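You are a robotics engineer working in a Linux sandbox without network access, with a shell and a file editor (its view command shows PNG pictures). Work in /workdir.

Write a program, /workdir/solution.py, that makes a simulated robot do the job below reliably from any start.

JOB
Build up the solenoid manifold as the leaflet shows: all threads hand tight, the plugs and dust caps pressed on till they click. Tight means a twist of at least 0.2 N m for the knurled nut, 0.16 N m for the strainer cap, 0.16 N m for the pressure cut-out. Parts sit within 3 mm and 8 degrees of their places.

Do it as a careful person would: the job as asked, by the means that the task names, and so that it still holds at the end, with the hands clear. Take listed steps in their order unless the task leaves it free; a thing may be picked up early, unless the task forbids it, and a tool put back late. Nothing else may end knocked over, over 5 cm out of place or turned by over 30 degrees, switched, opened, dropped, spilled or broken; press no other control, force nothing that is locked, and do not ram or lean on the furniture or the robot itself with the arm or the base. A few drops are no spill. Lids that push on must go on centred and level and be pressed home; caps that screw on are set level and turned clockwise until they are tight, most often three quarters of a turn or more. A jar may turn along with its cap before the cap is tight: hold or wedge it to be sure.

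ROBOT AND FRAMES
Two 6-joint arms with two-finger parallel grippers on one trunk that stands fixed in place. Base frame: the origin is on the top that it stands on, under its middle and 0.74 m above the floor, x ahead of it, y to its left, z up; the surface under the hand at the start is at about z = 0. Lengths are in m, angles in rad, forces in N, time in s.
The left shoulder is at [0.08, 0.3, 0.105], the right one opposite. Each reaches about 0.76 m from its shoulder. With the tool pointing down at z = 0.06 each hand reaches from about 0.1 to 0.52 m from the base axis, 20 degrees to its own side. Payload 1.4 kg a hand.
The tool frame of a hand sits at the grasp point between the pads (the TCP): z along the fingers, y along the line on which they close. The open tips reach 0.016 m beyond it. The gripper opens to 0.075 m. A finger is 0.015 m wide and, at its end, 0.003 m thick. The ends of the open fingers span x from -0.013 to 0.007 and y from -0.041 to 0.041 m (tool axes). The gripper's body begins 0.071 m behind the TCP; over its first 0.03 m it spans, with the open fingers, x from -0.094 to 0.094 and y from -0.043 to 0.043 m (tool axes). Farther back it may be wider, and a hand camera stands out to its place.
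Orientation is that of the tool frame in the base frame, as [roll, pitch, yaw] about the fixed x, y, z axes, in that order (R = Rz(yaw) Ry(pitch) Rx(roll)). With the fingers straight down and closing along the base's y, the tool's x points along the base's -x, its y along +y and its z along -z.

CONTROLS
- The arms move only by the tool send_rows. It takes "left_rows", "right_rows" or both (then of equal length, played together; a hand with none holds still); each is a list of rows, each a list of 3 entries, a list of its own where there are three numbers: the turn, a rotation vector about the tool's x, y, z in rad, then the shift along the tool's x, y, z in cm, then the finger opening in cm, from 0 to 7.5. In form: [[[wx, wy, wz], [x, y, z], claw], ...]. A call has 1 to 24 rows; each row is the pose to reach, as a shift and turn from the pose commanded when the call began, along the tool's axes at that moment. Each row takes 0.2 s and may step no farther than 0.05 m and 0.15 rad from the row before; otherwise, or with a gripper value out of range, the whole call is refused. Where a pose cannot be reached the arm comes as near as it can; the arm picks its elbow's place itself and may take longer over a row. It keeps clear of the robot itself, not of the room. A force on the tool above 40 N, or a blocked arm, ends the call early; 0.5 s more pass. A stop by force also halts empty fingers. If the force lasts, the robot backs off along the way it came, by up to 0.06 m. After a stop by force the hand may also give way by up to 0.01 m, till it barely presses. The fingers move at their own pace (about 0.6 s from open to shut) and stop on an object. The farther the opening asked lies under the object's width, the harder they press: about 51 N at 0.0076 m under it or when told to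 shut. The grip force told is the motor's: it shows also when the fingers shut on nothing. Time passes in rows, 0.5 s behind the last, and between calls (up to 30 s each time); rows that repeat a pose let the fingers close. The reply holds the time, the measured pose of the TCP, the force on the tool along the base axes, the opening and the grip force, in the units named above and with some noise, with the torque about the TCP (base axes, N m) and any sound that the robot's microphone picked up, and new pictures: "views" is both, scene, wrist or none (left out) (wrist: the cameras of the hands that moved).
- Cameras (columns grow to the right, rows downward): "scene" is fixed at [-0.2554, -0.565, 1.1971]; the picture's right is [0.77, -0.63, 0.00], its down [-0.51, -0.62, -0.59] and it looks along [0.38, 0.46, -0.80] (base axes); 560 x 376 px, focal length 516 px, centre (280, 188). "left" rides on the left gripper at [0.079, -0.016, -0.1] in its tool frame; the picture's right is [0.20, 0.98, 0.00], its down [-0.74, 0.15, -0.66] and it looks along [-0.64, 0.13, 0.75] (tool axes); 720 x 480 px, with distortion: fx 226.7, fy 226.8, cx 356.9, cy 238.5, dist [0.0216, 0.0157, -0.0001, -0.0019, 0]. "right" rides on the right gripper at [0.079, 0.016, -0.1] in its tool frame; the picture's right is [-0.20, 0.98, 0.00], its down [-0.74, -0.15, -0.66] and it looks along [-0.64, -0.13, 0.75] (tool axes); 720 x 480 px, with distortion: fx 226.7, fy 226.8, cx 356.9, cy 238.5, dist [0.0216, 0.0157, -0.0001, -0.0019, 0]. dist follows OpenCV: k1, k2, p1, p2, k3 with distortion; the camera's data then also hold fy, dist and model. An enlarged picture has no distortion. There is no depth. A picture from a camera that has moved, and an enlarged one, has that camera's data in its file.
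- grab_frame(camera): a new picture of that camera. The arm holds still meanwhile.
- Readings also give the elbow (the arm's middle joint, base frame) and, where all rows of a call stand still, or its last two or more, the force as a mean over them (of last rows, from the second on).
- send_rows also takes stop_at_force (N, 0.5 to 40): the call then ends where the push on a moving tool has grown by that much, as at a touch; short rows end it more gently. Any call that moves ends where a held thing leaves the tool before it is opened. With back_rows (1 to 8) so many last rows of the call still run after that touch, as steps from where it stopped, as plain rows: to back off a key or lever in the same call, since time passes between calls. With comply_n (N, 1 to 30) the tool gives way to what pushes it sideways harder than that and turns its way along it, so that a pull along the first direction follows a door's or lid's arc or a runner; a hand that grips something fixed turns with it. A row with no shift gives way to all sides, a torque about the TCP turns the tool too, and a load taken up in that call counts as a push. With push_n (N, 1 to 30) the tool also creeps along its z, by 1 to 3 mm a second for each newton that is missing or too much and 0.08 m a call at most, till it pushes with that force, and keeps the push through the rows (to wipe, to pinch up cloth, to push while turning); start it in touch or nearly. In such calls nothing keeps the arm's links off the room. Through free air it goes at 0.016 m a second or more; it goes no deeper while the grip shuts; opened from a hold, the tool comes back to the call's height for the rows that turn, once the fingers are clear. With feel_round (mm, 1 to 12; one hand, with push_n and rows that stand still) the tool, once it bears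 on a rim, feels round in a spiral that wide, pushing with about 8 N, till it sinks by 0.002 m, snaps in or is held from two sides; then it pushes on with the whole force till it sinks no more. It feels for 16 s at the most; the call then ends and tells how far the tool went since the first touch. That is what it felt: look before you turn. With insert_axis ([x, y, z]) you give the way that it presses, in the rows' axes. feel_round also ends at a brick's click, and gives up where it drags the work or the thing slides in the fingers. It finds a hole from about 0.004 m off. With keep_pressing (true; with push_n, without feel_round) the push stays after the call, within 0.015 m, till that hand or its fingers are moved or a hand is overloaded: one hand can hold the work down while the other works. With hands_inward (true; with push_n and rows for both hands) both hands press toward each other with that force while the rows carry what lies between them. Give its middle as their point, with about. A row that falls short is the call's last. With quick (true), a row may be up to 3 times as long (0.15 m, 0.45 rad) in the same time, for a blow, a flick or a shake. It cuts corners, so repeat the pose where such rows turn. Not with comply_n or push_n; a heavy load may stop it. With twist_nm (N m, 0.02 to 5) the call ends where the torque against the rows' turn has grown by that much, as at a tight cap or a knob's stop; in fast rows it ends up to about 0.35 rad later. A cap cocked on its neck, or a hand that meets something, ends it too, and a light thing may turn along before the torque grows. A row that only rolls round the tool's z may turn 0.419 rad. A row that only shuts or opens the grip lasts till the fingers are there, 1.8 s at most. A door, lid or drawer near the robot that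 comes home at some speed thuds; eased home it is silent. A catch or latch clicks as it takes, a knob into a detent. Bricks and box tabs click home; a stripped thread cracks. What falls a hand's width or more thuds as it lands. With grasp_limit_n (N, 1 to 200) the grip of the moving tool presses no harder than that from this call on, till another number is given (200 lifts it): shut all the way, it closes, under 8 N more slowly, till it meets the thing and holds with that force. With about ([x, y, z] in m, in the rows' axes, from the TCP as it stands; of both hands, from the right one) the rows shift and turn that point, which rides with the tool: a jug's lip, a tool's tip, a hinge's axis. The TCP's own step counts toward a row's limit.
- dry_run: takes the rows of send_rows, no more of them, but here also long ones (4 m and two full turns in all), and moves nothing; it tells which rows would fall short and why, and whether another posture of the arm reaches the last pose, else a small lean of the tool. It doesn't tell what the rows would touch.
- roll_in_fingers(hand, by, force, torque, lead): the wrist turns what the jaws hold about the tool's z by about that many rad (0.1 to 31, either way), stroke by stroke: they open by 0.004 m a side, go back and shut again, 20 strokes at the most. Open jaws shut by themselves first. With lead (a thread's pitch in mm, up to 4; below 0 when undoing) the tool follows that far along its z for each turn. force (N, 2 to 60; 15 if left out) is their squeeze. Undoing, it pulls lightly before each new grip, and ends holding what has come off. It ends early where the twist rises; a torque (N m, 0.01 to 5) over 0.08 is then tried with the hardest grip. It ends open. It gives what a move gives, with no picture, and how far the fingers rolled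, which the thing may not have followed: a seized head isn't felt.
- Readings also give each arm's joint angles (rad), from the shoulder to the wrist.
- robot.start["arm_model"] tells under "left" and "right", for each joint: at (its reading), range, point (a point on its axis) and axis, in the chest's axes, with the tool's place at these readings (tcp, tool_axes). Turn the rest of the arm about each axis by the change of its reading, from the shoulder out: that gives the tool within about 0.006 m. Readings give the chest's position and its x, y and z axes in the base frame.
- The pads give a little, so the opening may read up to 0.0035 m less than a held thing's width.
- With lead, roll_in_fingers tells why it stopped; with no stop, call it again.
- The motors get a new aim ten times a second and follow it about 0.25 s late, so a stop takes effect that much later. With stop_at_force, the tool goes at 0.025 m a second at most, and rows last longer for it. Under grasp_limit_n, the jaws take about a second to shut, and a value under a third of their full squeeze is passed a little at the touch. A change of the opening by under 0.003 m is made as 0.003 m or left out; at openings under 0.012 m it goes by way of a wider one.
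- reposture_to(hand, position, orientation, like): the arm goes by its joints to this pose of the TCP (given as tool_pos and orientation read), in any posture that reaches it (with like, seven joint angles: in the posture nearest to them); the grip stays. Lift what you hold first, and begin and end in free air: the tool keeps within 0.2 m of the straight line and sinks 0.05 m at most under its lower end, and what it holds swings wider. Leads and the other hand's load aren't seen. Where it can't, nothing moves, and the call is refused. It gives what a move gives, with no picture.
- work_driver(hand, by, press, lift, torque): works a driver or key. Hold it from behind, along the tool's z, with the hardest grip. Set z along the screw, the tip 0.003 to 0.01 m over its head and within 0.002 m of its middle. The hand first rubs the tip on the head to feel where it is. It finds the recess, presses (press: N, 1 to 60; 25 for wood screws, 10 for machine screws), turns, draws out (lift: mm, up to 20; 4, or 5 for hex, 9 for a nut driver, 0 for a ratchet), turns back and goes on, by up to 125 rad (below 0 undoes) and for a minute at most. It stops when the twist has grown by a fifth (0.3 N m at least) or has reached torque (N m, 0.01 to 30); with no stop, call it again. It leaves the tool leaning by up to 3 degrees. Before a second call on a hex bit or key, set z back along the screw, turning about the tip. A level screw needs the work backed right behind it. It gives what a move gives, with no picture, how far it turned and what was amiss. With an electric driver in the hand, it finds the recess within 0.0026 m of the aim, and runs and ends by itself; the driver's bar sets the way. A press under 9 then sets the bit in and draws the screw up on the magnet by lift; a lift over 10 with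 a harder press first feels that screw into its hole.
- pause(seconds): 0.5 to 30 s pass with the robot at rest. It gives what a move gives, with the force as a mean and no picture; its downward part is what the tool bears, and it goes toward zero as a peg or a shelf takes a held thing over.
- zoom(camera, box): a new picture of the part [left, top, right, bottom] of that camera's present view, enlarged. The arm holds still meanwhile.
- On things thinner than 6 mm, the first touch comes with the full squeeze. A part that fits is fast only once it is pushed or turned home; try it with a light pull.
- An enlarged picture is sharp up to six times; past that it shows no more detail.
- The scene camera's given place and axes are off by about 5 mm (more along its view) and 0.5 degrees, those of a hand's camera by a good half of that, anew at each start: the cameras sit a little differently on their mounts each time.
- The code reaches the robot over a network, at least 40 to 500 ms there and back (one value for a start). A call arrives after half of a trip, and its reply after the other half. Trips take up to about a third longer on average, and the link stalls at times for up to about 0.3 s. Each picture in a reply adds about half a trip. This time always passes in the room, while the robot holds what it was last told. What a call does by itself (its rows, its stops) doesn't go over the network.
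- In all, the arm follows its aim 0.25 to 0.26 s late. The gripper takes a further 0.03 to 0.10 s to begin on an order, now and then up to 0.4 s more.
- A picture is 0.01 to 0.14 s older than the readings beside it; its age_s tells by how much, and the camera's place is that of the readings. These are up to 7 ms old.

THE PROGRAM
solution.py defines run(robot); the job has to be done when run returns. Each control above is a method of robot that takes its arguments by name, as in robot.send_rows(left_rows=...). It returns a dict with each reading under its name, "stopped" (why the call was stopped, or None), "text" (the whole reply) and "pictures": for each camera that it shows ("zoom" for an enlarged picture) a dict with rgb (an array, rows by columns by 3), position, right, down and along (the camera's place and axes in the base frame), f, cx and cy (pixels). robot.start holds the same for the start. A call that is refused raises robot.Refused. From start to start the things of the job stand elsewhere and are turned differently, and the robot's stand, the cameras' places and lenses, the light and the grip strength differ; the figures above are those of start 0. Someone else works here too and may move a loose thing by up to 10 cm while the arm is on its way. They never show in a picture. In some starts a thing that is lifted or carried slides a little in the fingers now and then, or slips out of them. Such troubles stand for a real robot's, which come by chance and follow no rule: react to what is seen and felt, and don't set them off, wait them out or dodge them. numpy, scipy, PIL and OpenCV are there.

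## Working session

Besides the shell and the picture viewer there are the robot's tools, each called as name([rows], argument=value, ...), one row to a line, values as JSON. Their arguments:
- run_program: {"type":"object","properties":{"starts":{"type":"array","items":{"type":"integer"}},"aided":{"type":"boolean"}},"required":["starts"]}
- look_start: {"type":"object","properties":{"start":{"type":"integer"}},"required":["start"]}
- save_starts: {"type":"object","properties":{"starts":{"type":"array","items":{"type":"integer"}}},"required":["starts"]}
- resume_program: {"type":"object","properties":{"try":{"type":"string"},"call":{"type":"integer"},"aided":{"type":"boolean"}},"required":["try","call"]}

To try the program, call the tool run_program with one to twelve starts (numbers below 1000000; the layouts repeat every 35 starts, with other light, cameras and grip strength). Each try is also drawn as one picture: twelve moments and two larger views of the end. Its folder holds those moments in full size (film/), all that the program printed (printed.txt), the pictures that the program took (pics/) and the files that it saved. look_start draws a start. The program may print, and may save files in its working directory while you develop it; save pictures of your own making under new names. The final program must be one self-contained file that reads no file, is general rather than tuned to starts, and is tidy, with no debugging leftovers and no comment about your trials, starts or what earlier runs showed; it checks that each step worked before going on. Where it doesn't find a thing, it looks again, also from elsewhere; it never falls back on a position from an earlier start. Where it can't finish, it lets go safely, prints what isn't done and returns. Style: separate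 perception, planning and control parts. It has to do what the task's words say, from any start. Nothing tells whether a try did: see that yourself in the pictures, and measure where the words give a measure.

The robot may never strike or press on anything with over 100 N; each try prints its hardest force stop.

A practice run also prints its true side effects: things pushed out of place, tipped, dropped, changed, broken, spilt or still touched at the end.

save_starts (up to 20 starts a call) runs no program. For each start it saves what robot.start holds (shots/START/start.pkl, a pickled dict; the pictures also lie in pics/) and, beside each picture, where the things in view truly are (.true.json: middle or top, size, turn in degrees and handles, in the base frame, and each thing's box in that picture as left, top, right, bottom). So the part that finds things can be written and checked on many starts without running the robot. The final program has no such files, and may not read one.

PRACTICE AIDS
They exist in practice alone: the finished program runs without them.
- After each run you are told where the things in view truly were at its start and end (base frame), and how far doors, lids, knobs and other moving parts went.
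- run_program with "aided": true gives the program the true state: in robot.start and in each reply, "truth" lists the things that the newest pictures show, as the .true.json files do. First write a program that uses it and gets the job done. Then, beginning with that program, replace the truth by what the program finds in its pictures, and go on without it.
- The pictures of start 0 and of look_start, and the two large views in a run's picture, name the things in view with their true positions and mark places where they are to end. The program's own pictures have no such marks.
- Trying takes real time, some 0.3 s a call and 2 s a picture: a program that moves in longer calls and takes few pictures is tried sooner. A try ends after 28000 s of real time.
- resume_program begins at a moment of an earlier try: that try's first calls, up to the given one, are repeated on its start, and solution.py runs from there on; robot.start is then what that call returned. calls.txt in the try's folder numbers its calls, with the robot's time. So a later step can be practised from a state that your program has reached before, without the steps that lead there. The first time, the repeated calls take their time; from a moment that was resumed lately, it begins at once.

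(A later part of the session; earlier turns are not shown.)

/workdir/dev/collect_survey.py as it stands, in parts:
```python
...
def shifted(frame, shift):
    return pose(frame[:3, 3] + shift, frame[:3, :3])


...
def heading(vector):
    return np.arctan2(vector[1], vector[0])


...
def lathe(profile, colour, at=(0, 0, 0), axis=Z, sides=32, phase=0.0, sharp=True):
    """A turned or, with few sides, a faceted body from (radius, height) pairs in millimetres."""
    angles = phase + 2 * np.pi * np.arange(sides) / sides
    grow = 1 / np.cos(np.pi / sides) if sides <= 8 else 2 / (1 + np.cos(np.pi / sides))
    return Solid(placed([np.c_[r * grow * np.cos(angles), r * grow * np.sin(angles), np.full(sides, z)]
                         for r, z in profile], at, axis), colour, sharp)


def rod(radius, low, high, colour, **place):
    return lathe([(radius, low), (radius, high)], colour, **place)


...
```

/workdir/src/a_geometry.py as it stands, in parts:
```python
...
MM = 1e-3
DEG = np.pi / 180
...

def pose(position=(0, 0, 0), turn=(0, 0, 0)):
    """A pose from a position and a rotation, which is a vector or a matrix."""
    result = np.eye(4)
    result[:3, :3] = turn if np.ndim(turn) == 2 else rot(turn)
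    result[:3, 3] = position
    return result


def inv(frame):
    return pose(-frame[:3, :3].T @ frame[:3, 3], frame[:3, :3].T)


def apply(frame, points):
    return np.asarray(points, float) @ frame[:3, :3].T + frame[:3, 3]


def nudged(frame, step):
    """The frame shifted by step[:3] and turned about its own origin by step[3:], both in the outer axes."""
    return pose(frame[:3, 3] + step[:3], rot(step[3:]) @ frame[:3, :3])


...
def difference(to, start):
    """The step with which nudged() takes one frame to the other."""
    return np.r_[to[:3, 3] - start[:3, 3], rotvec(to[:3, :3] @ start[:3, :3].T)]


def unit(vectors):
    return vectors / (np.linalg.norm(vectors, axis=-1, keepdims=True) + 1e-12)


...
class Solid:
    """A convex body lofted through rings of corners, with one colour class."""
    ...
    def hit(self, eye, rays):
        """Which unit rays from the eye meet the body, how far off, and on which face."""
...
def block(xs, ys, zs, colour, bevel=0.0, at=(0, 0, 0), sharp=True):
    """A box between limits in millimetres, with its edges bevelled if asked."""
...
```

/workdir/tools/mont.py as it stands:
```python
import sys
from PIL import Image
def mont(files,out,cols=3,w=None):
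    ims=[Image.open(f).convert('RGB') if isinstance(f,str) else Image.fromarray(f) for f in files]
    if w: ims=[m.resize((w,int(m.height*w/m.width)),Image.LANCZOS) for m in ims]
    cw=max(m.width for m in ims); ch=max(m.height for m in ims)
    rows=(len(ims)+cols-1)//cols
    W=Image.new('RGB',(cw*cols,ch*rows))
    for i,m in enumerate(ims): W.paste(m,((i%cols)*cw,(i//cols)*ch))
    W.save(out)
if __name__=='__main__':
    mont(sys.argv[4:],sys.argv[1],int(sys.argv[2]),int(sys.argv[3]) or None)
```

View /tmp/a.png

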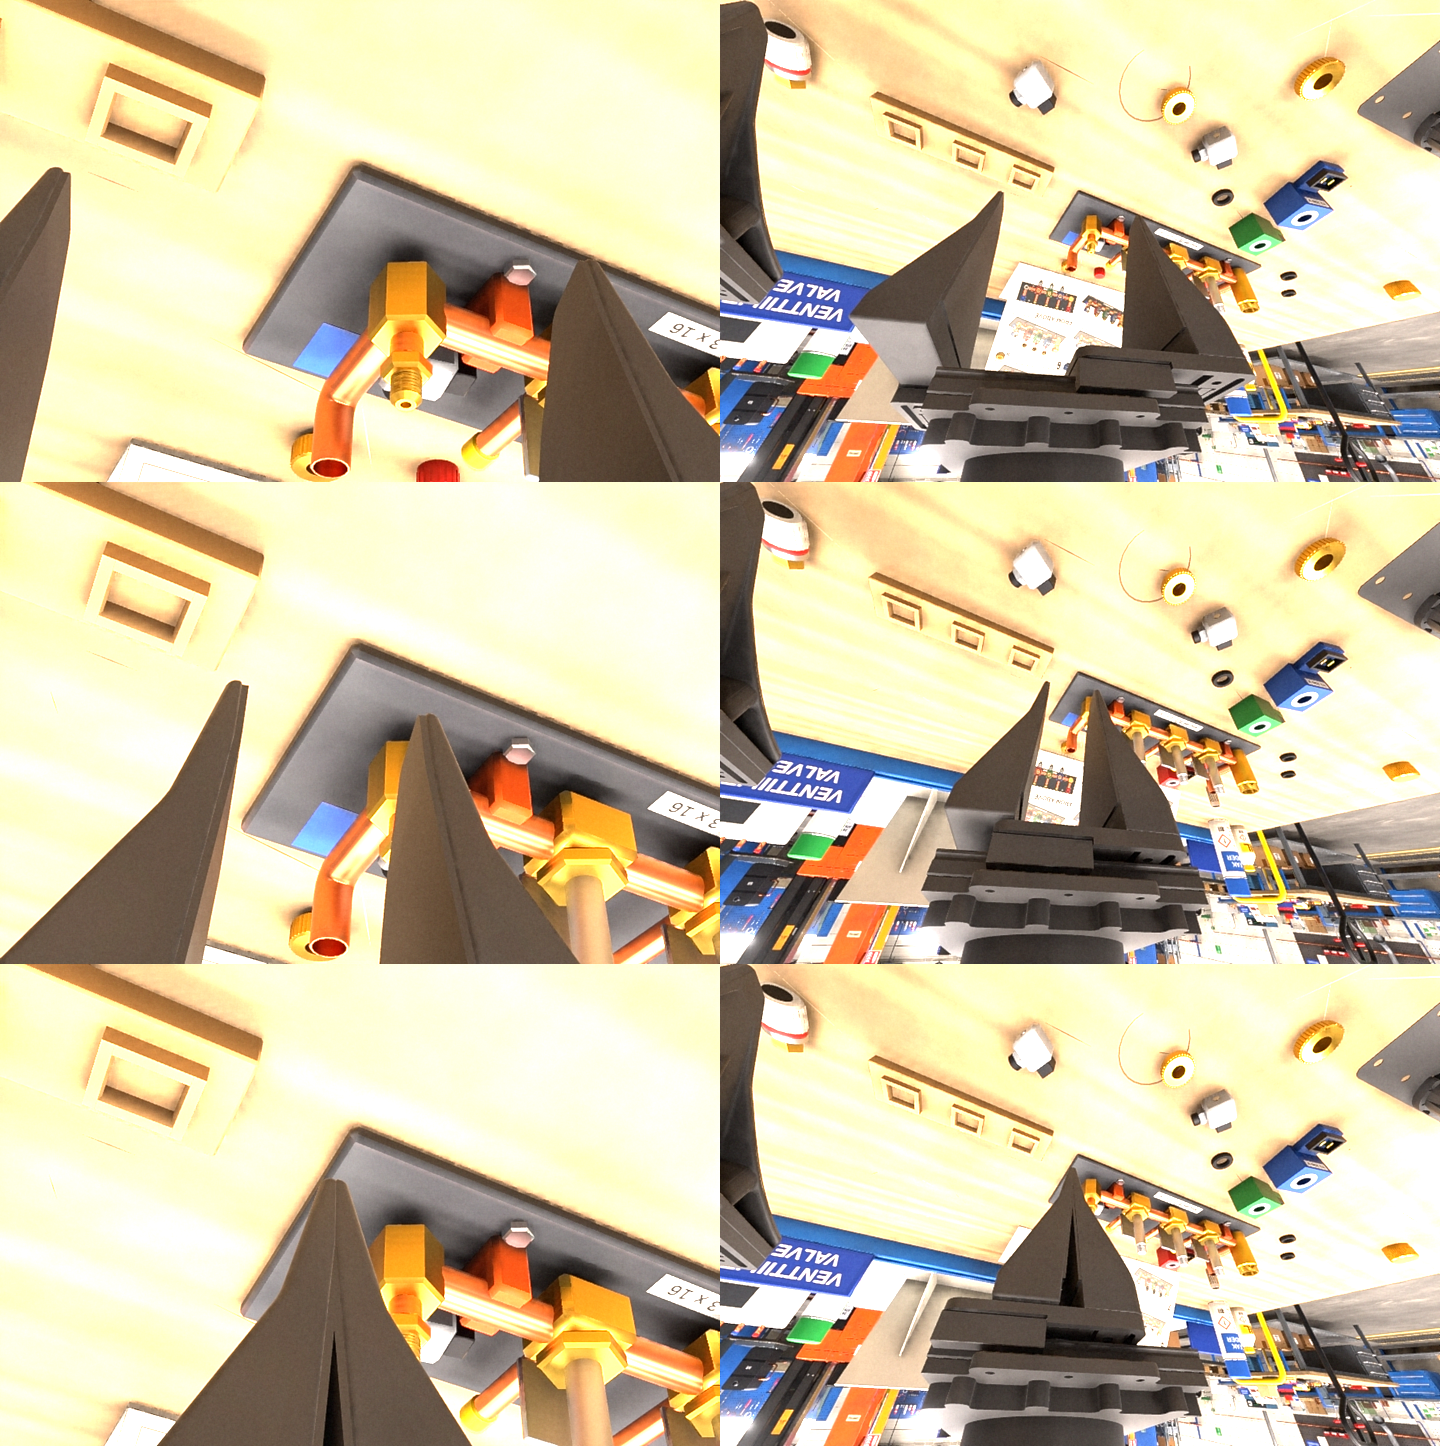

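```bash
cd /workdir && cat > src/d_vision.py <<'E'
# =====================================================================================================================
# Perception, one picture at a time: colours, rendering, and fitting a known shape to what is seen
# =====================================================================================================================


def colour_features(rgb):
    logs = np.log(rgb.astype(np.float32) + 8)
    return np.stack([logs[..., 0] - logs[..., 1], logs[..., 2] - logs[..., 1], logs.mean(-1)], -1)


@functools.cache
def colour_table():
    """For a grid of colours relative to the bench's wood, how plausible each class is, from 0 to 1."""
    grid = np.stack(np.meshgrid(*[np.linspace(-2, 2, 81)] * 3, indexing="ij"), -1).astype(np.float32)
    density = np.zeros((ANY, *grid.shape[:3]), np.float32)
    for colour, modes in COLOUR_MODES.items():
        for share, mean, spread in modes:
            density[colour] += share / np.prod(spread) * (1 + (((grid - mean) / spread) ** 2).sum(-1) / 8) ** -5.5
    plausible = np.minimum(1, 1.5 * np.sqrt(density / np.maximum(density.max(0), 1e-3)))
    return np.concatenate([plausible, np.ones((1, *grid.shape[:3]), np.float32)])


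class View:
    """A picture without distortion, with its camera's pose and the parts of the robot that hide some of it."""

    def __init__(self, picture):
        self.rgb, self.f, self.centre = picture["rgb"], picture["f"], np.array([picture["cx"], picture["cy"]])
        if picture.get("dist") is None:
            self.centre = self.centre - 0.5
        else:
            lens, ideal = (np.array([[self.f, 0, self.centre[0]], [0, fy, self.centre[1]], [0, 0, 1]])
                           for fy in (picture["fy"], self.f))
            self.rgb = cv2.undistort(self.rgb, lens, np.asarray(picture["dist"], float), None, ideal)
        axes = np.array([picture["right"], picture["down"], picture["along"]]).T
        self.camera = pose(picture["position"], Rotation.from_matrix(axes).as_matrix())
        self.size = np.array(self.rgb.shape[1::-1])
        self.tone = cv2.GaussianBlur(self.rgb.astype(np.float32), (0, 0), 0.7)
        self.robot = []

    @property
    def eye(self):
        return self.camera[:3, 3]

    @functools.cached_property
    def wood(self):
        features = colour_features(self.tone[::4, ::4]).reshape(-1, 3)
        wood = np.array([0.24, -0.38, 4.9])
        for spread in (0.16, 0.1, 0.06, 0.04):
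            weights = np.exp(-0.5 * (((features - wood) / [spread, 1.5 * spread, 0.35]) ** 2).sum(1))
            wood = (weights @ features + 5 * wood) / (weights.sum() + 5)
        return wood

    @functools.cached_property
    def plausible(self):
        """Classes by rows by columns: how well each pixel's colour suits each class."""
        cells = np.clip(np.rint((colour_features(self.tone) - self.wood + 2) * 20), 0, 80).astype(int)
        return colour_table()[:, cells[..., 0], cells[..., 1], cells[..., 2]]

    def project(self, points):
        local = apply(inv(self.camera), points)
        return self.f * local[..., :2] / np.maximum(local[..., 2:], 1e-3) + self.centre

    def scale(self, point):
        """Pixels to the metre at a point."""
        return self.f / max(apply(inv(self.camera), point)[2], 0.03)

    def rays(self, pixels):
        flat = (np.reshape(pixels, (-1, 2)) - self.centre) / self.f
        return unit(np.c_[flat, np.ones(len(flat))]) @ self.camera[:3, :3].T

    def on_plane(self, pixels, height):
        rays = self.rays(pixels)
        return self.eye + rays * (height - self.eye[2]) / np.minimum(rays[:, 2:], -1e-3)

    def inside(self, pixels, margin=3):
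        return ((pixels >= margin) & (pixels < self.size - 1 - margin)).all(-1)

    def index(self, pixels):
        cells = np.clip(np.rint(pixels), 0, self.size - 1).astype(int)
        return cells[..., 1], cells[..., 0]

    def suits(self, colours, pixels):
        return self.plausible[(colours, *self.index(pixels))]


def cast(bodies, eye, rays, blank=WOOD):
    """For each unit ray the distance, the colour class and the normal of the nearest surface."""
    depth, colour, normal = np.full(len(rays), 9.0), np.full(len(rays), blank), np.zeros((len(rays), 3))
    for body in bodies:
        toward = body.middle - eye
        along = rays @ toward
        near = np.flatnonzero(toward @ toward - np.maximum(along, 0) ** 2 < body.shape.radius ** 2)
        local_eye, local_rays = apply(inv(body.frame), eye), rays[near] @ body.frame[:3, :3]
        for solid in body.shape.solids if len(near) else ():
            which, far, face = solid.hit(local_eye, local_rays)
            nearer = far < depth[near[which]]
            which = near[which[nearer]]
            depth[which], colour[which] = far[nearer], solid.colour
            normal[which] = solid.normals[face[nearer]] @ body.frame[:3, :3].T
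    return depth, colour, normal


class Outline:
    """Points along the edges of a body that should show in a view, with the colours on their two sides."""

    def __init__(self, view, body, others, most=600):
        local_eye = apply(inv(body.frame), view.eye)
        ends = np.concatenate([solid.corners[solid.edges[solid.outline(local_eye)]]
                               for solid in body.shape.solids if solid.sharp])
        ends = ends[(apply(inv(view.camera) @ body.frame, ends)[..., 2] > 0.02).all(1)]
        tips = view.project(apply(body.frame, ends))
        seen = ((tips.max(1) > 0) & (tips.min(1) < view.size)).all(1)
        ends, tips = ends[seen], tips[seen]
        lengths = np.linalg.norm(tips[:, 1] - tips[:, 0], axis=1)
        marks = np.arange(1, lengths.sum(), np.clip(lengths.sum() / (4 * most), 3, 8))
        edge = np.searchsorted(np.cumsum(lengths), marks)
        share = (np.cumsum(lengths)[edge] - marks) / lengths[edge]
        points = ends[edge, 1] + share[:, None] * (ends[edge, 0] - ends[edge, 1])
        pixels = view.project(apply(body.frame, points))
        across = unit(tips[edge, 1] - tips[edge, 0]) @ [[0, 1], [-1, 0]]
        rays = view.rays([pixels, pixels - 1.5 * across, pixels + 1.5 * across])
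        depth, colour, normal = (a.reshape(3, len(points), *a.shape[1:])
                                 for a in cast([body, *others, *view.robot], view.eye, rays))
        folded = ((normal[1] * normal[2]).sum(1) < 0.85) & (colour[1] != DARK)
        shown = (view.inside(pixels, 5) & (depth[0] > np.linalg.norm(points - local_eye, axis=1) - 0.6 * MM)
                 & ((colour[1] != colour[2]) | folded))
        self.view, self.points, self.across, self.colours = view, points[shown], across[shown], colour[1:, shown]
        self.pixels = pixels[shown]

    def strength(self, shifts):
        """Points by shifts: how much the picture looks like each edge that far from where it is expected."""
        view, across = self.view, self.across[:, None]
        pixels = self.pixels[:, None] + shifts
        before, after = (sum(cv2.remap(view.tone, (pixels + side * across + k * across @ [[0, 1], [-1, 0]])
                                       .astype(np.float32), None, cv2.INTER_LINEAR, borderMode=cv2.BORDER_REPLICATE)
                             for k in (-0.8, 0.8)) for side in (-1, 1))
        step = (after - before) / ((after + before) / 2 + 50)
        mean = step.mean(2)
        contrast = np.sqrt(mean ** 2 + 3 * ((step - mean[..., None]) ** 2).sum(2))
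        suited = [0.25 + 0.75 * view.suits(colour[:, None], pixels + side * across)
                  for colour, side in zip(self.colours, (-2.5, 2.5))]
        return contrast, suited[0] * suited[1]

    def best_shift(self, reach):
        """The shift of the whole outline in the picture that suits it best, and how well."""
        steps = np.linspace(-reach, reach, 2 * int(min(reach / 2, 14)) + 1)
        shifts = np.stack(np.meshgrid(steps, steps), -1).reshape(-1, 2)
        contrast, suited = self.strength(shifts)
        merit = (np.minimum(contrast / 0.15, 1) * suited).mean(0) * (1 - 0.1 * ((shifts / reach) ** 2).sum(1))
        return shifts[merit.argmax()], merit.max()

    def offsets(self, reach):
        """How far across each point the real edge lies, and how sure that is."""
        steps = np.arange(-reach - 1, reach + 2)
        contrast, suited = self.strength(steps[:, None] * self.across[:, None])
        left, middle, right = contrast[:, :-2], contrast[:, 1:-1], contrast[:, 2:]
        offset = steps[1:-1] + np.clip(0.5 * (right - left) / (2 * middle - right - left + 1e-9), -0.5, 0.5)
        peak = ((middle >= left) & (middle > right)) * suited[:, 1:-1]
        best = (peak * np.minimum(middle, 0.4) ** 0.7 * np.exp(-(offset / reach) ** 2)).argmax(1)
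        rows = np.arange(len(best))
        return offset[rows, best], (np.minimum(1, middle / 0.15) * peak)[rows, best]

    def gradient(self, frame):
        """How far each point moves across its edge in the picture for a step of the body's frame."""
        view, world = self.view, apply(frame, self.points)
        local = apply(inv(view.camera), world)
        slope = np.c_[self.across, -(self.across * local[:, :2]).sum(1) / local[:, 2]] * view.f / local[:, 2:]
        slope = slope @ view.camera[:3, :3].T
        return np.c_[slope, np.cross(world - frame[:3, 3], slope)]


Fit = collections.namedtuple("Fit", "frame quality information count")


def fit(view, body, others, spread, reach, start=None):
    """The pose that suits a body's edges best, given the covariance of its present one and a search width (px)."""
    prior, frame = np.linalg.inv(spread), body.frame if start is None else start
    result = Fit(frame, 0.0, np.zeros((6, 6)), 0)
    for width in ([reach] if reach > 6 else []) + [6, 4, 3, 3]:
        outline = Outline(view, Body(body.shape, frame), others)
        if len(outline.points) < 12:
            return result
        if width > 6:
            offset, sure = outline.across @ outline.best_shift(width)[0], np.ones(len(outline.points))
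        else:
            offset, sure = outline.offsets(width)
        slope, step = outline.gradient(frame), np.zeros(6)
        worth = min(0.5, 60 / len(offset)) / max(1, width / 3) ** 2
        for _ in range(6):
            weights = worth * sure / (1 + ((offset - slope @ step) / max(1, width / 3) / (1 + 99 * (width > 6))) ** 2) ** 2
            information = slope.T @ (slope * weights[:, None])
            step = np.linalg.solve(information + prior, slope.T @ (weights * offset) - prior @ difference(frame, body.frame))
        frame = nudged(frame, step)
        result = Fit(frame, float((sure * (np.abs(offset - slope @ step) < 1.3)).mean()), information, len(offset))
    return result
E
cat > src/head.py <<'E'
import collections
import functools
import itertools

import cv2
import numpy as np
from scipy.spatial.transform import Rotation

E
python - <<'E'
s=open('/workdir/src/a_geometry.py').read()
s+='''

class Shape:
    """Solids that belong together."""

    def __init__(self, solids):
        self.solids = solids
        self.corners = np.concatenate([solid.corners for solid in solids])
        self.middle = (self.corners.min(0) + self.corners.max(0)) / 2
        self.radius = np.linalg.norm(self.corners - self.middle, axis=1).max()


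class Body:
    """A shape at a pose."""

    def __init__(self, shape, frame):
        self.shape, self.frame = shape, frame

    @property
    def middle(self):
        return apply(self.frame, self.shape.middle)


def spread_of(shifts, turns, frame=np.eye(4), about=(0, 0, 0)):
    """The covariance of a pose from deviations along a frame's axes; it turns about a point off its origin."""
    carry = np.kron(np.eye(2), frame[:3, :3])
    carry[:3, 3:] = np.cross(np.eye(3), about) @ frame[:3, :3]
    return carry @ np.diag(np.r_[np.broadcast_to(shifts, 3), np.broadcast_to(turns, 3)] ** 2) @ carry.T
'''
open('/workdir/src/a_geometry.py','w').write(s)
E
cat > dev/col0.py <<'E'
WOOD, DARK, LIGHT, STEEL, BRASS, COPPER, RED, GREEN, BLUE, ANY = range(10)
COLOUR_MODES={WOOD:[(1,(0,0,-.05),(.04,.06,.25))],DARK:[(1,(-.18,.33,-1.0),(.1,.12,.35))],LIGHT:[(1,(-.22,.35,.2),(.06,.1,.3))],STEEL:[(1,(-.08,.15,-.3),(.1,.18,.4))],
BRASS:[(1,(.08,-.7,-.4),(.15,.3,.45))],COPPER:[(1,(.45,-.2,-.3),(.2,.2,.4))],RED:[(1,(1.,.35,-.6),(.25,.12,.4))],GREEN:[(1,(-1,.0,-.7),(.3,.15,.5))],BLUE:[(1,(-.7,1.,-.4),(.2,.2,.5))]}
E
cat > dev/lib1.py <<'E'
import sys,pickle,time,json,glob,os
sys.path.insert(0,'/workdir/tools')
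from mont import mont
for f in ('src/head.py','src/a_geometry.py','src/c_kinematics.py','dev/col0.py','src/d_vision.py'): exec(compile(open('/workdir/'+f).read(),f,'exec'))
exec(open('/workdir/dev/ba1.py').read())
E
cat > dev/ba1.py <<'E'
np.set_printoptions(precision=4,suppress=True,linewidth=170)
def tool_pose(r,s): return pose(r[s+'_tool_pos'],Rotation.from_euler('xyz',r[s+'_orientation']).as_matrix())
def show(p): return 'dict('+', '.join('%s=%.2f'%kv for kv in p.items())+')'
G=lambda p:type('g',(),p)
def overlay(view,bodies,scale=1.0,others=(),box=None,gain=1):
    im=cv2.resize(cv2.convertScaleAbs(view.rgb,alpha=gain),None,fx=scale,fy=scale,interpolation=cv2.INTER_CUBIC)
    for k,b in enumerate(bodies):
        o=Outline(view,b,[c for c in bodies if c is not b]+list(others),2000)
        for u in o.pixels:
            x,y=np.round((u+.5)*scale-.5).astype(int); im[y,x]=(0,255,255) if k%2==0 else (255,0,255)
    if box is not None: im=im[max(0,int(box[1]*scale)):int(box[3]*scale),max(0,int(box[0]*scale)):int(box[2]*scale)]
    return im
def bundle(obs,build,params,psig,frames,sched=(8,6,4,3,3,3),verbose=True):
    """obs: list of (view, key for build, index into frames, others); frames: list of [frame in view's world, prior frame, cov]; build(params,key)->solids"""
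    free=list(psig);p0=dict(params);n=len(free);N=n+6*len(frames)
    for reach in sched:
        cache={};rows=[]
        for v,key,fi,others in obs:
            if key not in cache:
                B=build(params,key);D=[]
                for k in free:
                    q=dict(params);q[k]+=0.02;D.append((np.concatenate([s.corners for s in build(q,key)])-Shape(B).corners)/0.02)
                cache[key]=(Shape(B),np.array(D))
            S,D=cache[key];T=frames[fi][0]
            o=Outline(v,Body(S,T),others,1500)
            if len(o.points)<3: continue
            off,w=o.offsets(reach);Jb=o.gradient(T)
            st=np.r_[0,np.cumsum([len(s.corners) for s in S.solids])];eye=apply(inv(T),v.eye)
            E=np.concatenate([s.edges[s.outline(eye)]+st[k] for k,s in enumerate(S.solids) if s.sharp])
            a,b=S.corners[E[:,0]],S.corners[E[:,1]];d=b-a
            lam=np.clip(((o.points[:,None]-a)*d).sum(2)/((d*d).sum(1)+1e-16),0,1);e=np.linalg.norm(a+lam[...,None]*d-o.points[:,None],axis=2).argmin(1);lam=lam[np.arange(len(e)),e][:,None]
            Jp=((D[:,E[e,0]]*(1-lam)+D[:,E[e,1]]*lam)*(Jb[:,:3]@T[:3,:3])).sum(2).T if n else np.zeros((len(e),0))
            rows.append((np.c_[Jp,Jb],np.r_[np.arange(n),n+6*fi+np.arange(6)],off,w))
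        x=np.zeros(N)
        for it in range(5):
            H=np.zeros((N,N));g=np.zeros(N)
            for i,k in enumerate(free): H[i,i]=psig[k]**-2;g[i]=-(params[k]-p0[k])*H[i,i]
            for i,(T,T0,C) in enumerate(frames):
                s=slice(n+6*i,n+6*i+6);H[s,s]=np.linalg.inv(C);g[s]=-H[s,s]@difference(T,T0)
            for J,ix,off,w in rows:
                W=0.3*w/(1+((off-J@x[ix])/max(0.8,reach/3))**2)**2
                H[np.ix_(ix,ix)]+=J.T@(J*W[:,None]);g[ix]+=J.T@(W*off)
            x=np.linalg.solve(H,g)
        for i,k in enumerate(free): params[k]+=x[i]
        for i,f in enumerate(frames): f[0]=nudged(f[0],x[n+6*i:n+6*i+6])
        r=np.concatenate([off-J@x[ix] for J,ix,off,w in rows]);w=np.concatenate([a[3] for a in rows])
        if verbose: print('reach',reach,'n',len(r),'inl',(w*(np.abs(r)<1)).mean().round(3),'med',np.median(np.abs(r)).round(2))
    return dict(zip(free,np.sqrt(np.diag(np.linalg.inv(H)))[:n].round(2)))
E
cat > /tmp/fing.py <<'E'
exec(open('/workdir/dev/lib1.py').read())
NL=6
P={}
for i,(z,xf,xb,yi,yo) in enumerate([(16,5,-6,0,2),(13,6,-10,0,3),(0,6,-22,.3,5),(-13,6,-34,.8,7.5),(-35,6,-55,2.5,19),(-52,6,-75,4.3,27)]):
    P.update({'z%d'%i:z,'xf%d'%i:xf,'xb%d'%i:xb,'yi%d'%i:yi,'yo%d'%i:yo})
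def build(p,gap):
    out=[]
    for s in (-1,1):
        R=[[(p['xf%d'%i],s*(gap/2+p['yi%d'%i]),p['z%d'%i]),(p['xf%d'%i],s*(gap/2+p['yo%d'%i]),p['z%d'%i]),(p['xb%d'%i],s*(gap/2+p['yo%d'%i]),p['z%d'%i]),(p['xb%d'%i],s*(gap/2+p['yi%d'%i]),p['z%d'%i])] for i in range(NL)]
        out+=[Solid(np.array(R[i:i+2])*MM,DARK) for i in range(NL-1)]
    return out
obs=[];frames=[]
def add(pic,read,side,fi=None):
    v=View(pic);v.camera=inv(tool_pose(read,side))@v.camera;gap=round(read[side+'_grip_width']*1000,1)
    body=Body(Shape([block((-100,8),(-60,60),(-90,-50),ANY)]),np.eye(4))
    if fi is None:
        C=spread_of(2*MM,0.3*DEG,about=v.eye)
        f=fit(v,Body(Shape(build(P,gap)),np.eye(4)),[body],C,20*v.f/230)
        frames.append([f.frame,np.eye(4),C]);fi=len(frames)-1
    obs.append((v,gap,fi,[body]));return fi
for s in range(20):
    st=pickle.load(open('shots/%d/start.pkl'%s,'rb'))
    for side in ('left','right'): add(st['pictures'][side],st,side)
for l in pickle.load(open('runs/007_start0/log.pkl','rb')):
    if l['name'].startswith('fing'): add(l['pic'],l['read'],'left',0)
    elif l['name'][:4] in('cut_','coil','hold'): add(l['pic'],l['read'],l['side'],int(l['side']=='right'))
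st,L=pickle.load(open('runs/008_start9/log.pkl','rb'))
for l in L[18::2]: add(l['pic'],l['read'],l['side'],18+int(l['side']=='right'))
sig={k:(3 if k[:2]=='xb' else 1 if k[0]!='z' else 2) for k in P};sig['z0']=.2
print(bundle(obs,build,P,sig,frames,(10,8,6,4,3,3,3)))
print(np.array([[P[k+str(i)] for k in('z','xf','xb','yi','yo')] for i in range(NL)]).round(1).tolist())
D=np.array([difference(inv(f[0])@pose(o[0].eye),pose(o[0].eye)) for f,o in zip(frames,obs)]);D[:,:3]*=1000;D[:,3:]/=DEG
print(D[::2].mean(0),D[1::2].mean(0),D.std(0));print(D[:2])
pickle.dump((P,frames),open('dev/fing.pkl','wb'))
mont([overlay(o[0],[Body(Shape(build(P,o[1])),frames[o[2]][0])],others=o[3],gain=1.5) for o in [obs[3],obs[8]]+[o for o in obs[40:] if o[1]<74][2:6]],'/tmp/a.png',2)
E
time python /tmp/fing.py
```

```text
reach 10 n 17232 inl 0.547 med 0.5
reach 8 n 16098 inl 0.604 med 0.36
reach 6 n 16583 inl 0.632 med 0.31
reach 4 n 17334 inl 0.626 med 0.29
reach 3 n 17526 inl 0.619 med 0.27
reach 3 n 16814 inl 0.621 med 0.27
reach 3 n 16621 inl 0.622 med 0.27
{'z0': np.float64(0.2), 'xf0': np.float64(0.96), 'xb0': np.float64(2.46), 'yi0': np.float64(0.17), 'yo0': np.float64(1.0), 'z1': np.float64(0.33), 'xf1': np.float64(0.28), 'xb1': np.float64(0.31), 'yi1': np.float64(0.04), 'yo1': np.float64(0.06), 'z2': np.float64(0.34), 'xf2': np.float64(0.27), 'xb2': np.float64(0.32), 'yi2': np.float64(0.03), 'yo2': np.float64(0.06), 'z3': np.float64(0.33), 'xf3': np.float64(0.27), 'xb3': np.float64(0.37), 'yi3': np.float64(0.05), 'yo3': np.float64(0.08), 'z4': np.float64(0.34), 'xf4': np.float64(0.29), 'xb4': np.float64(0.96), 'yi4': np.float64(0.07), 'yo4': np.float64(0.09), 'z5': np.float64(0.39), 'xf5': np.float64(0.41), 'xb5': np.float64(3.0), 'yi5': np.float64(0.3), 'yo5': np.float64(0.27)}
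[[16.0, 4.9, -5.0, 0.2, 2.0], [15.6, 6.4, -4.4, -0.0, 2.7], [2.6, 6.2, -15.9, 0.0, 5.3], [-10.3, 6.4, -26.9, 0.7, 7.2], [-35.6, 6.4, -51.0, 2.4, 17.9], [-52.4, 5.6, -75.0, 4.1, 25.7]]
[ 0.6152 -0.3182 -0.2632 -0.0644 -0.0139  0.0298] [-1.3415  0.5404 -0.1262 -0.019  -0.0448 -0.0432] [2.7042 1.6774 2.7818 0.131  0.0871 0.1033]
[[-1.3467  2.889   2.168  -0.4072 -0.2049  0.1582]
 [-6.941  -4.2459  3.9219 -0.0139  0.0343 -0.0195]]
real	0m12.881s
user	0m11.448s
sys	0m1.441s
```

View /tmp/a.png

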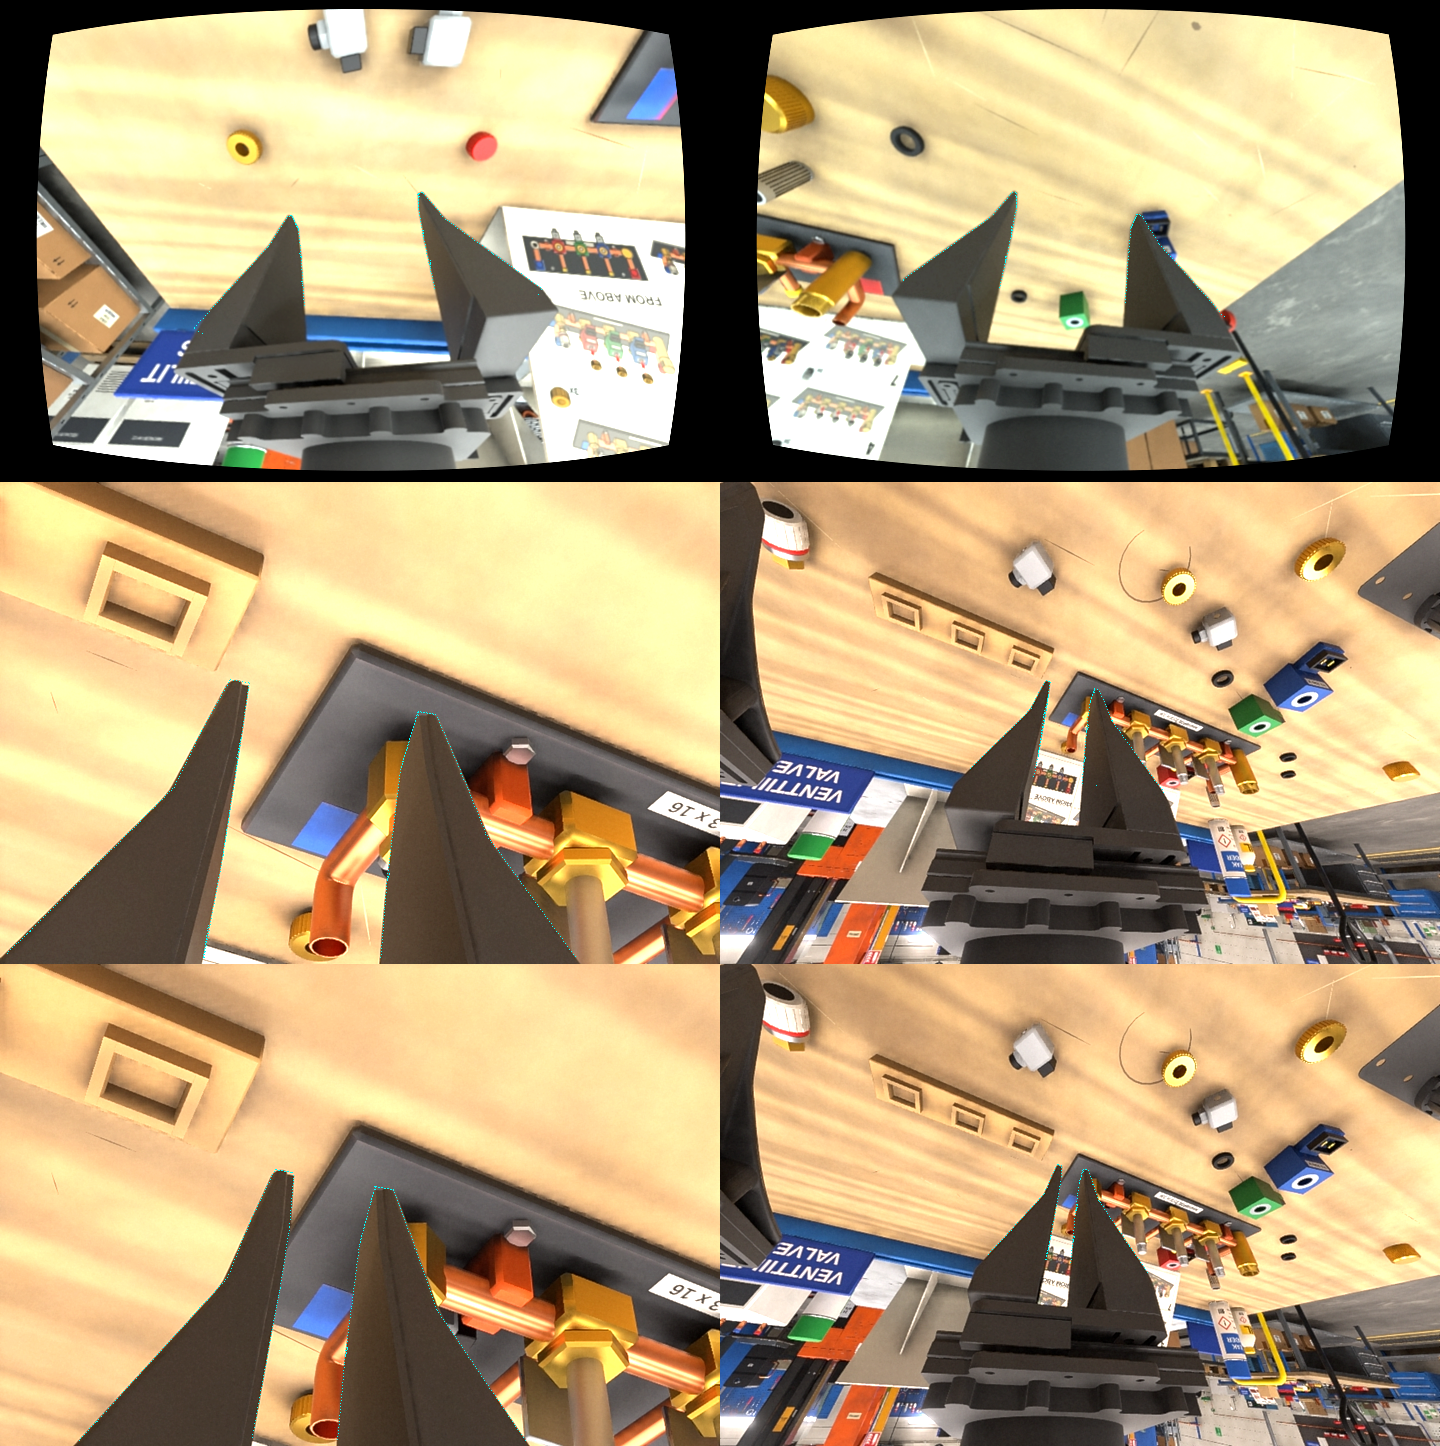

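```bash
cd /workdir && python - <<'E'
s=open('src/d_vision.py').read()
a=s.index('        self.rgb, self.f, self.centre = picture');b=s.index('        axes = np.array([picture["right"]')
s=s[:a]+'''        self.rgb, self.f, self.centre = picture["rgb"], picture["f"], np.array([picture["cx"], picture["cy"]]) - 0.5
'''+s[b:]
s+='''

Match = collections.namedtuple("Match", "frame gain quality shown")


def match(view, shape, frames, others, reach):
    """Renders poses of a shape and slides them over the picture by up to reach (m); gives the best of each.

    The gain is the area (square mm) that the shape explains better than the other bodies and the bench do."""
    middle = apply(frames[0], shape.middle)
    cell, half = shape.radius / 17, 21
    slide, pitch = int(reach / cell) + 1, cell * view.scale(middle)
    steps = np.arange(-half - slide, half + slide + 1) * pitch
    pixels = view.project(middle) + np.stack(np.meshgrid(steps, steps), -1)
    depth, behind, _ = cast([*others, *view.robot], view.eye, view.rays(pixels))
    depth, behind = depth.reshape(pixels.shape[:2]), behind.reshape(pixels.shape[:2])
    shown = view.inside(pixels) & (depth > np.linalg.norm(middle - view.eye) - min(shape.radius, 0.03))
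    suits = sum(view.suits(slice(None), pixels + pitch * np.array(corner))
                for corner in itertools.product((-0.25, 0.25), repeat=2)) / 4
    square = np.ones((3, 3), np.uint8)
    known = np.max([suits[c] * cv2.dilate(np.uint8(behind == c), square) for c in np.unique(behind)], axis=0)
    rays = view.rays(pixels[slide:-slide, slide:-slide])
    drawn = np.array([cast([Body(shape, frame)], view.eye, rays, blank=-1)[1] for frame in frames])
    inner = drawn >= 0
    rim = np.array([cv2.dilate(np.uint8(mask).reshape(2 * half + 1, -1), square, iterations=3).ravel()
                    for mask in inner]) & ~inner

    def total(values, masks):
        windows = np.lib.stride_tricks.sliding_window_view(np.float32(values * shown), (2 * half + 1,) * 2)
        return windows.reshape(-1, masks.shape[1]) @ np.float32(masks.T)

    agreed = sum(total(suits[c], drawn == c) for c in np.unique(drawn[inner]))
    area, stray = total(1, inner), total(1 - known, rim)
    gain = (agreed - total(known, inner) - 0.5 * stray) * (cell / MM) ** 2
    quality = np.minimum(agreed / (area + 1), 1 - stray / (total(1, rim) + 1))
    matches = []
    for k, best in enumerate(gain.argmax(0)):
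        centre = apply(frames[k], shape.middle)
        shift = (np.array(divmod(best, 2 * slide + 1))[::-1] - slide) * pitch
        moved = shifted(frames[k], view.on_plane(view.project(centre) + shift, centre[2])[0] - centre)
        matches.append(Match(moved, gain[best, k], quality[best, k], area[best, k] / (inner[k].sum() + 1)))
    return sorted(matches, key=lambda found: -found.gain)
'''
open('src/d_vision.py','w').write(s)
E
cat > dev/man1.py <<'E'
MP=dict(pitch=72,xe=184.9,yf=-30,yb=84.5,zpl=8,zpipe=30.2,rpipe=6.8,bx=15.5,by=14.2,bz0=14.7,bz1=43.6,bev=1.5,hexr=13.6,hz1=50.2,rp=7.0,zsh=97.3,rt=5.9,ztc=106.8,rtop=5.1,zp=108.1,
 tx=13.3,ty0=19.7,ty1=22.5,tz0=36.7,tz1=73.7,rb=5.8,ry=6.7,yy0=65.7,yy1=77,xh=148,rh=14.7,zhs=75.4,rht=12.6,zhc=87,rhtop=11.7,zh=88,rhi=10.86,ys=62,rs=7.66,rsi=6.5,zs=67.9,
 nr=11.2,nz0=16.3,nz1=45.9,n2r=7,n2z0=59,n2z1=65.1,n3r=5.4,n3z=73.8,n3top=3.5,zn=76.1,xb=110,yb1=-17.4,yb2=70,rbolt=4.6,zb=14.7,lx=44.7,ly0=-24.6,ly1=-12.1,px=14,py0=47.7,py1=73,cx=6.2,cy=14.2,cz=36.3)
def manifold(p,key=None):
    g=G(p)
    s=[block((-g.xe,g.xe),(g.yf,g.yb),(0,g.zpl),DARK),rod(g.rpipe,-g.xh,g.xh,COPPER,at=(0,0,g.zpipe),axis=X),
       block((-g.lx,g.lx),(g.ly0,g.ly1),(g.zpl,g.zpl+.1),LIGHT)]
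    for x in (-g.pitch,0,g.pitch):
        s+=[block((-g.bx,g.bx),(-g.by,g.by),(g.bz0,g.bz1),BRASS,g.bev,at=(x,0,0)),
            rod(g.hexr,g.bz1,g.hz1,BRASS,at=(x,0,0),sides=6,phase=np.pi/6),
            rod(g.rp,g.hz1,g.zsh,STEEL,at=(x,0,0)),lathe([(g.rt,g.zsh),(g.rt,g.ztc),(g.rtop,g.zp)],STEEL,at=(x,0,0)),
            block((-g.tx,g.tx),(g.ty0,g.ty1),(g.tz0,g.tz1),STEEL,at=(x,0,0)),
            rod(g.rb,0,g.yy0,COPPER,at=(x,0,g.zpipe),axis=Y),rod(g.ry,g.yy0,g.yy1,BRASS,at=(x,0,g.zpipe),axis=Y)]
    h=(-g.xh,0,0);n=(g.xh,0,0)
    s+=[rod(g.rh,g.zpl,g.zhs,BRASS,at=h),lathe([(g.rht,g.zhs),(g.rht,g.zhc),(g.rhtop,g.zh)],BRASS,at=h),rod(g.rhi,g.zh-1,g.zh+.05,ANY,at=h),
        rod(g.nr,g.nz0,g.nz1,BRASS,at=n,sides=6,phase=0),rod(4,g.nz1,g.n2z0,COPPER,at=n),rod(g.n2r,g.n2z0,g.n2z1,BRASS,at=n,sides=6,phase=0),
        lathe([(g.n3r,g.n2z1),(g.n3r,g.n3z),(g.n3top,g.zn)],BRASS,at=n)]
    for k,c in ((-1,RED),(1,BLUE)):
        x=k*g.xh
        s+=[rod(g.rs,0,g.ys-8,COPPER,at=(x,0,g.zpipe),axis=Y),rod(g.rs,g.zpipe+8,g.zs,COPPER,at=(x,g.ys,0)),rod(g.rsi,g.zs-1,g.zs+.05,ANY,at=(x,g.ys,0)),
            rod(g.rs,-8,8,COPPER,at=(x,g.ys-5,g.zpipe+5),axis=unit(Y+Z),sharp=False),
            block((x-g.px,x+g.px),(g.py0,g.py1),(g.zpl,g.zpl+.1),c),
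            block((-g.cx,g.cx),(-g.cy,g.cy),(g.zpl,g.cz),COPPER,at=(k*g.xb,0,0))]
        s+=[rod(g.rbolt,g.zpl,g.zb,STEEL,at=(k*g.xb,y,0),sides=6) for y in (g.yb1,g.yb2)]
    return s
FINGER=[(15.8,-4.4,0,2.7),(2.6,-15.9,0,5.3),(-10.3,-26.9,.7,7.2),(-35.6,-51,2.4,17.9),(-52.4,-75,4.1,25.7)]
@functools.cache
def fingers(gap):
    out=[]
    for s in (-1,1):
        R=np.array([[(6.3,s*(gap/2+i),z),(6.3,s*(gap/2+o),z),(b,s*(gap/2+o),z),(b,s*(gap/2+i),z)] for z,b,i,o in FINGER])*MM
        out+=[Solid(R[i:i+2],DARK) for i in range(len(R)-1)]
    return Shape(out)
PALM=Shape([block((-100,8),(-66,66),(-90,-50),ANY)])
def mount_of(st,side,LL):
    M=[]
    for l in LL:
        if l.get('side')!=side: continue
        v=View(l['pic']);v.camera=inv(tool_pose(l['read'],side))@v.camera
        f=fit(v,Body(fingers(round(l['read'][side+'_grip_width']*1000,1)),np.eye(4)),[Body(PALM,np.eye(4))],spread_of(3*MM,0.15*DEG,about=v.eye),40*v.f/230/1.5)
        if f.count>100: M.append((f.quality,inv(f.frame)@v.camera))
    M.sort(key=lambda m:-m[0]);M=M[:max(1,len(M)//2)]
    if not M: return None
    d=np.array([difference(m[1],M[0][1]) for m in M]);print(side,'mount q',[round(m[0],2) for m in M],'sd',d.std(0)*1000)
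    return nudged(M[0][1],np.median(d,0))
E
echo "exec(open('/workdir/dev/man1.py').read())" >> dev/lib1.py
cat > /tmp/t.py <<'E'
exec(open('/workdir/dev/lib1.py').read())
S=Shape(manifold(MP));ims=[];out={}
for s in range(20):
    st=pickle.load(open('shots/%d/start.pkl'%s,'rb'));v=View(st['pictures']['scene']);t0=time.time()
    best=[]
    for y in (-.3,-.1,.1,.3):
        fr=[pose([.36,y,0],Z*a)@pose(-S.middle*[1,1,0]) for a in np.arange(-114,-65,4)*DEG]
        best+=match(v,S,fr,[],0.13)[:1]
    m=max(best,key=lambda m:m.gain)
    m=match(v,S,[nudged(m.frame,np.r_[0,0,0,0,0,a*DEG]) for a in (-4,-2,0,2,4)],[],0.03)[0]
    f=fit(v,Body(S,m.frame),[],spread_of([.02,.02,.001],[.003,.003,.1]),8)
    print(s,m.gain.round(),m.quality.round(2),m.shown.round(2),f.frame[:2,3],(heading(f.frame[:,0])/DEG).round(1),round(f.quality,2),round(time.time()-t0,1),v.wood)
    u=v.project(f.frame[:3,3]);ims.append(overlay(v,[Body(S,f.frame)],2,box=[u[0]-90,u[1]-70,u[0]+90,u[1]+60]));out[s]=f.frame
mont(ims,'/tmp/a.png',5);pickle.dump(out,open('dev/manifolds.pkl','wb'))
E
python /tmp/t.py
```

```text
0 15625.0 0.79 1.0 [0.3391 0.1616] -96.7 0.74 0.5 [ 0.1794 -0.2931  4.917 ]
1 5031.0 0.6 1.0 [0.338  0.0954] -99.2 0.52 0.2 [ 0.1232 -0.163   4.8268]
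2 13688.0 0.67 1.0 [0.3503 0.2189] -94.9 0.6 0.2 [ 0.1447 -0.255   4.905 ]
3 6371.0 0.64 1.0 [0.3359 0.218 ] -95.1 0.57 0.2 [ 0.1642 -0.2943  5.0562]
4 11591.0 0.66 1.0 [0.3511 0.2315] -98.2 0.63 0.2 [ 0.1709 -0.2884  4.8293]
5 15322.0 0.78 1.0 [0.3207 0.265 ] -97.1 0.75 0.2 [ 0.126  -0.2501  5.1681]
6 13762.0 0.78 1.0 [ 0.3513 -0.2515] -80.5 0.71 0.2 [ 0.2005 -0.3272  4.9345]
7 10372.0 0.65 1.0 [ 0.3223 -0.1266] -82.7 0.51 0.2 [ 0.2056 -0.3622  4.8674]
8 9714.0 0.61 1.0 [ 0.3396 -0.0678] -87.1 0.53 0.2 [ 0.2227 -0.3638  5.0336]
9 14971.0 0.76 1.0 [ 0.3433 -0.0547] -75.0 0.73 0.2 [ 0.1095 -0.2642  5.1209]
10 16185.0 0.76 1.0 [ 0.3519 -0.1044] -81.1 0.7 0.2 [ 0.2099 -0.3481  5.0127]
11 12156.0 0.66 1.0 [0.3671 0.2117] -97.4 0.49 0.3 [ 0.2054 -0.3215  4.8766]
12 6342.0 0.6 1.0 [0.3947 0.2681] -101.1 0.57 0.2 [ 0.1628 -0.1971  4.9064]
13 3799.0 0.6 1.0 [0.4093 0.2428] -122.1 0.44 0.2 [ 0.1572 -0.2835  4.99  ]
14 12755.0 0.67 1.0 [ 0.3119 -0.0399] -90.3 0.6 0.2 [ 0.1413 -0.2781  4.9237]
15 11959.0 0.76 1.0 [0.3644 0.1089] -102.0 0.72 0.2 [ 0.121  -0.2294  5.1097]
16 10365.0 0.77 1.0 [0.3735 0.1562] -102.5 0.68 0.2 [ 0.2129 -0.3453  4.944 ]
17 13524.0 0.74 1.0 [ 0.3401 -0.1196] -82.4 0.7 0.2 [ 0.186  -0.3256  5.0595]
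18 11253.0 0.74 1.0 [ 0.3681 -0.2246] -84.4 0.66 0.2 [ 0.1825 -0.3159  5.0722]
19 4126.0 0.6 1.0 [0.3408 0.2446] -101.4 0.48 0.2 [ 0.1691 -0.2843  5.0081]
```

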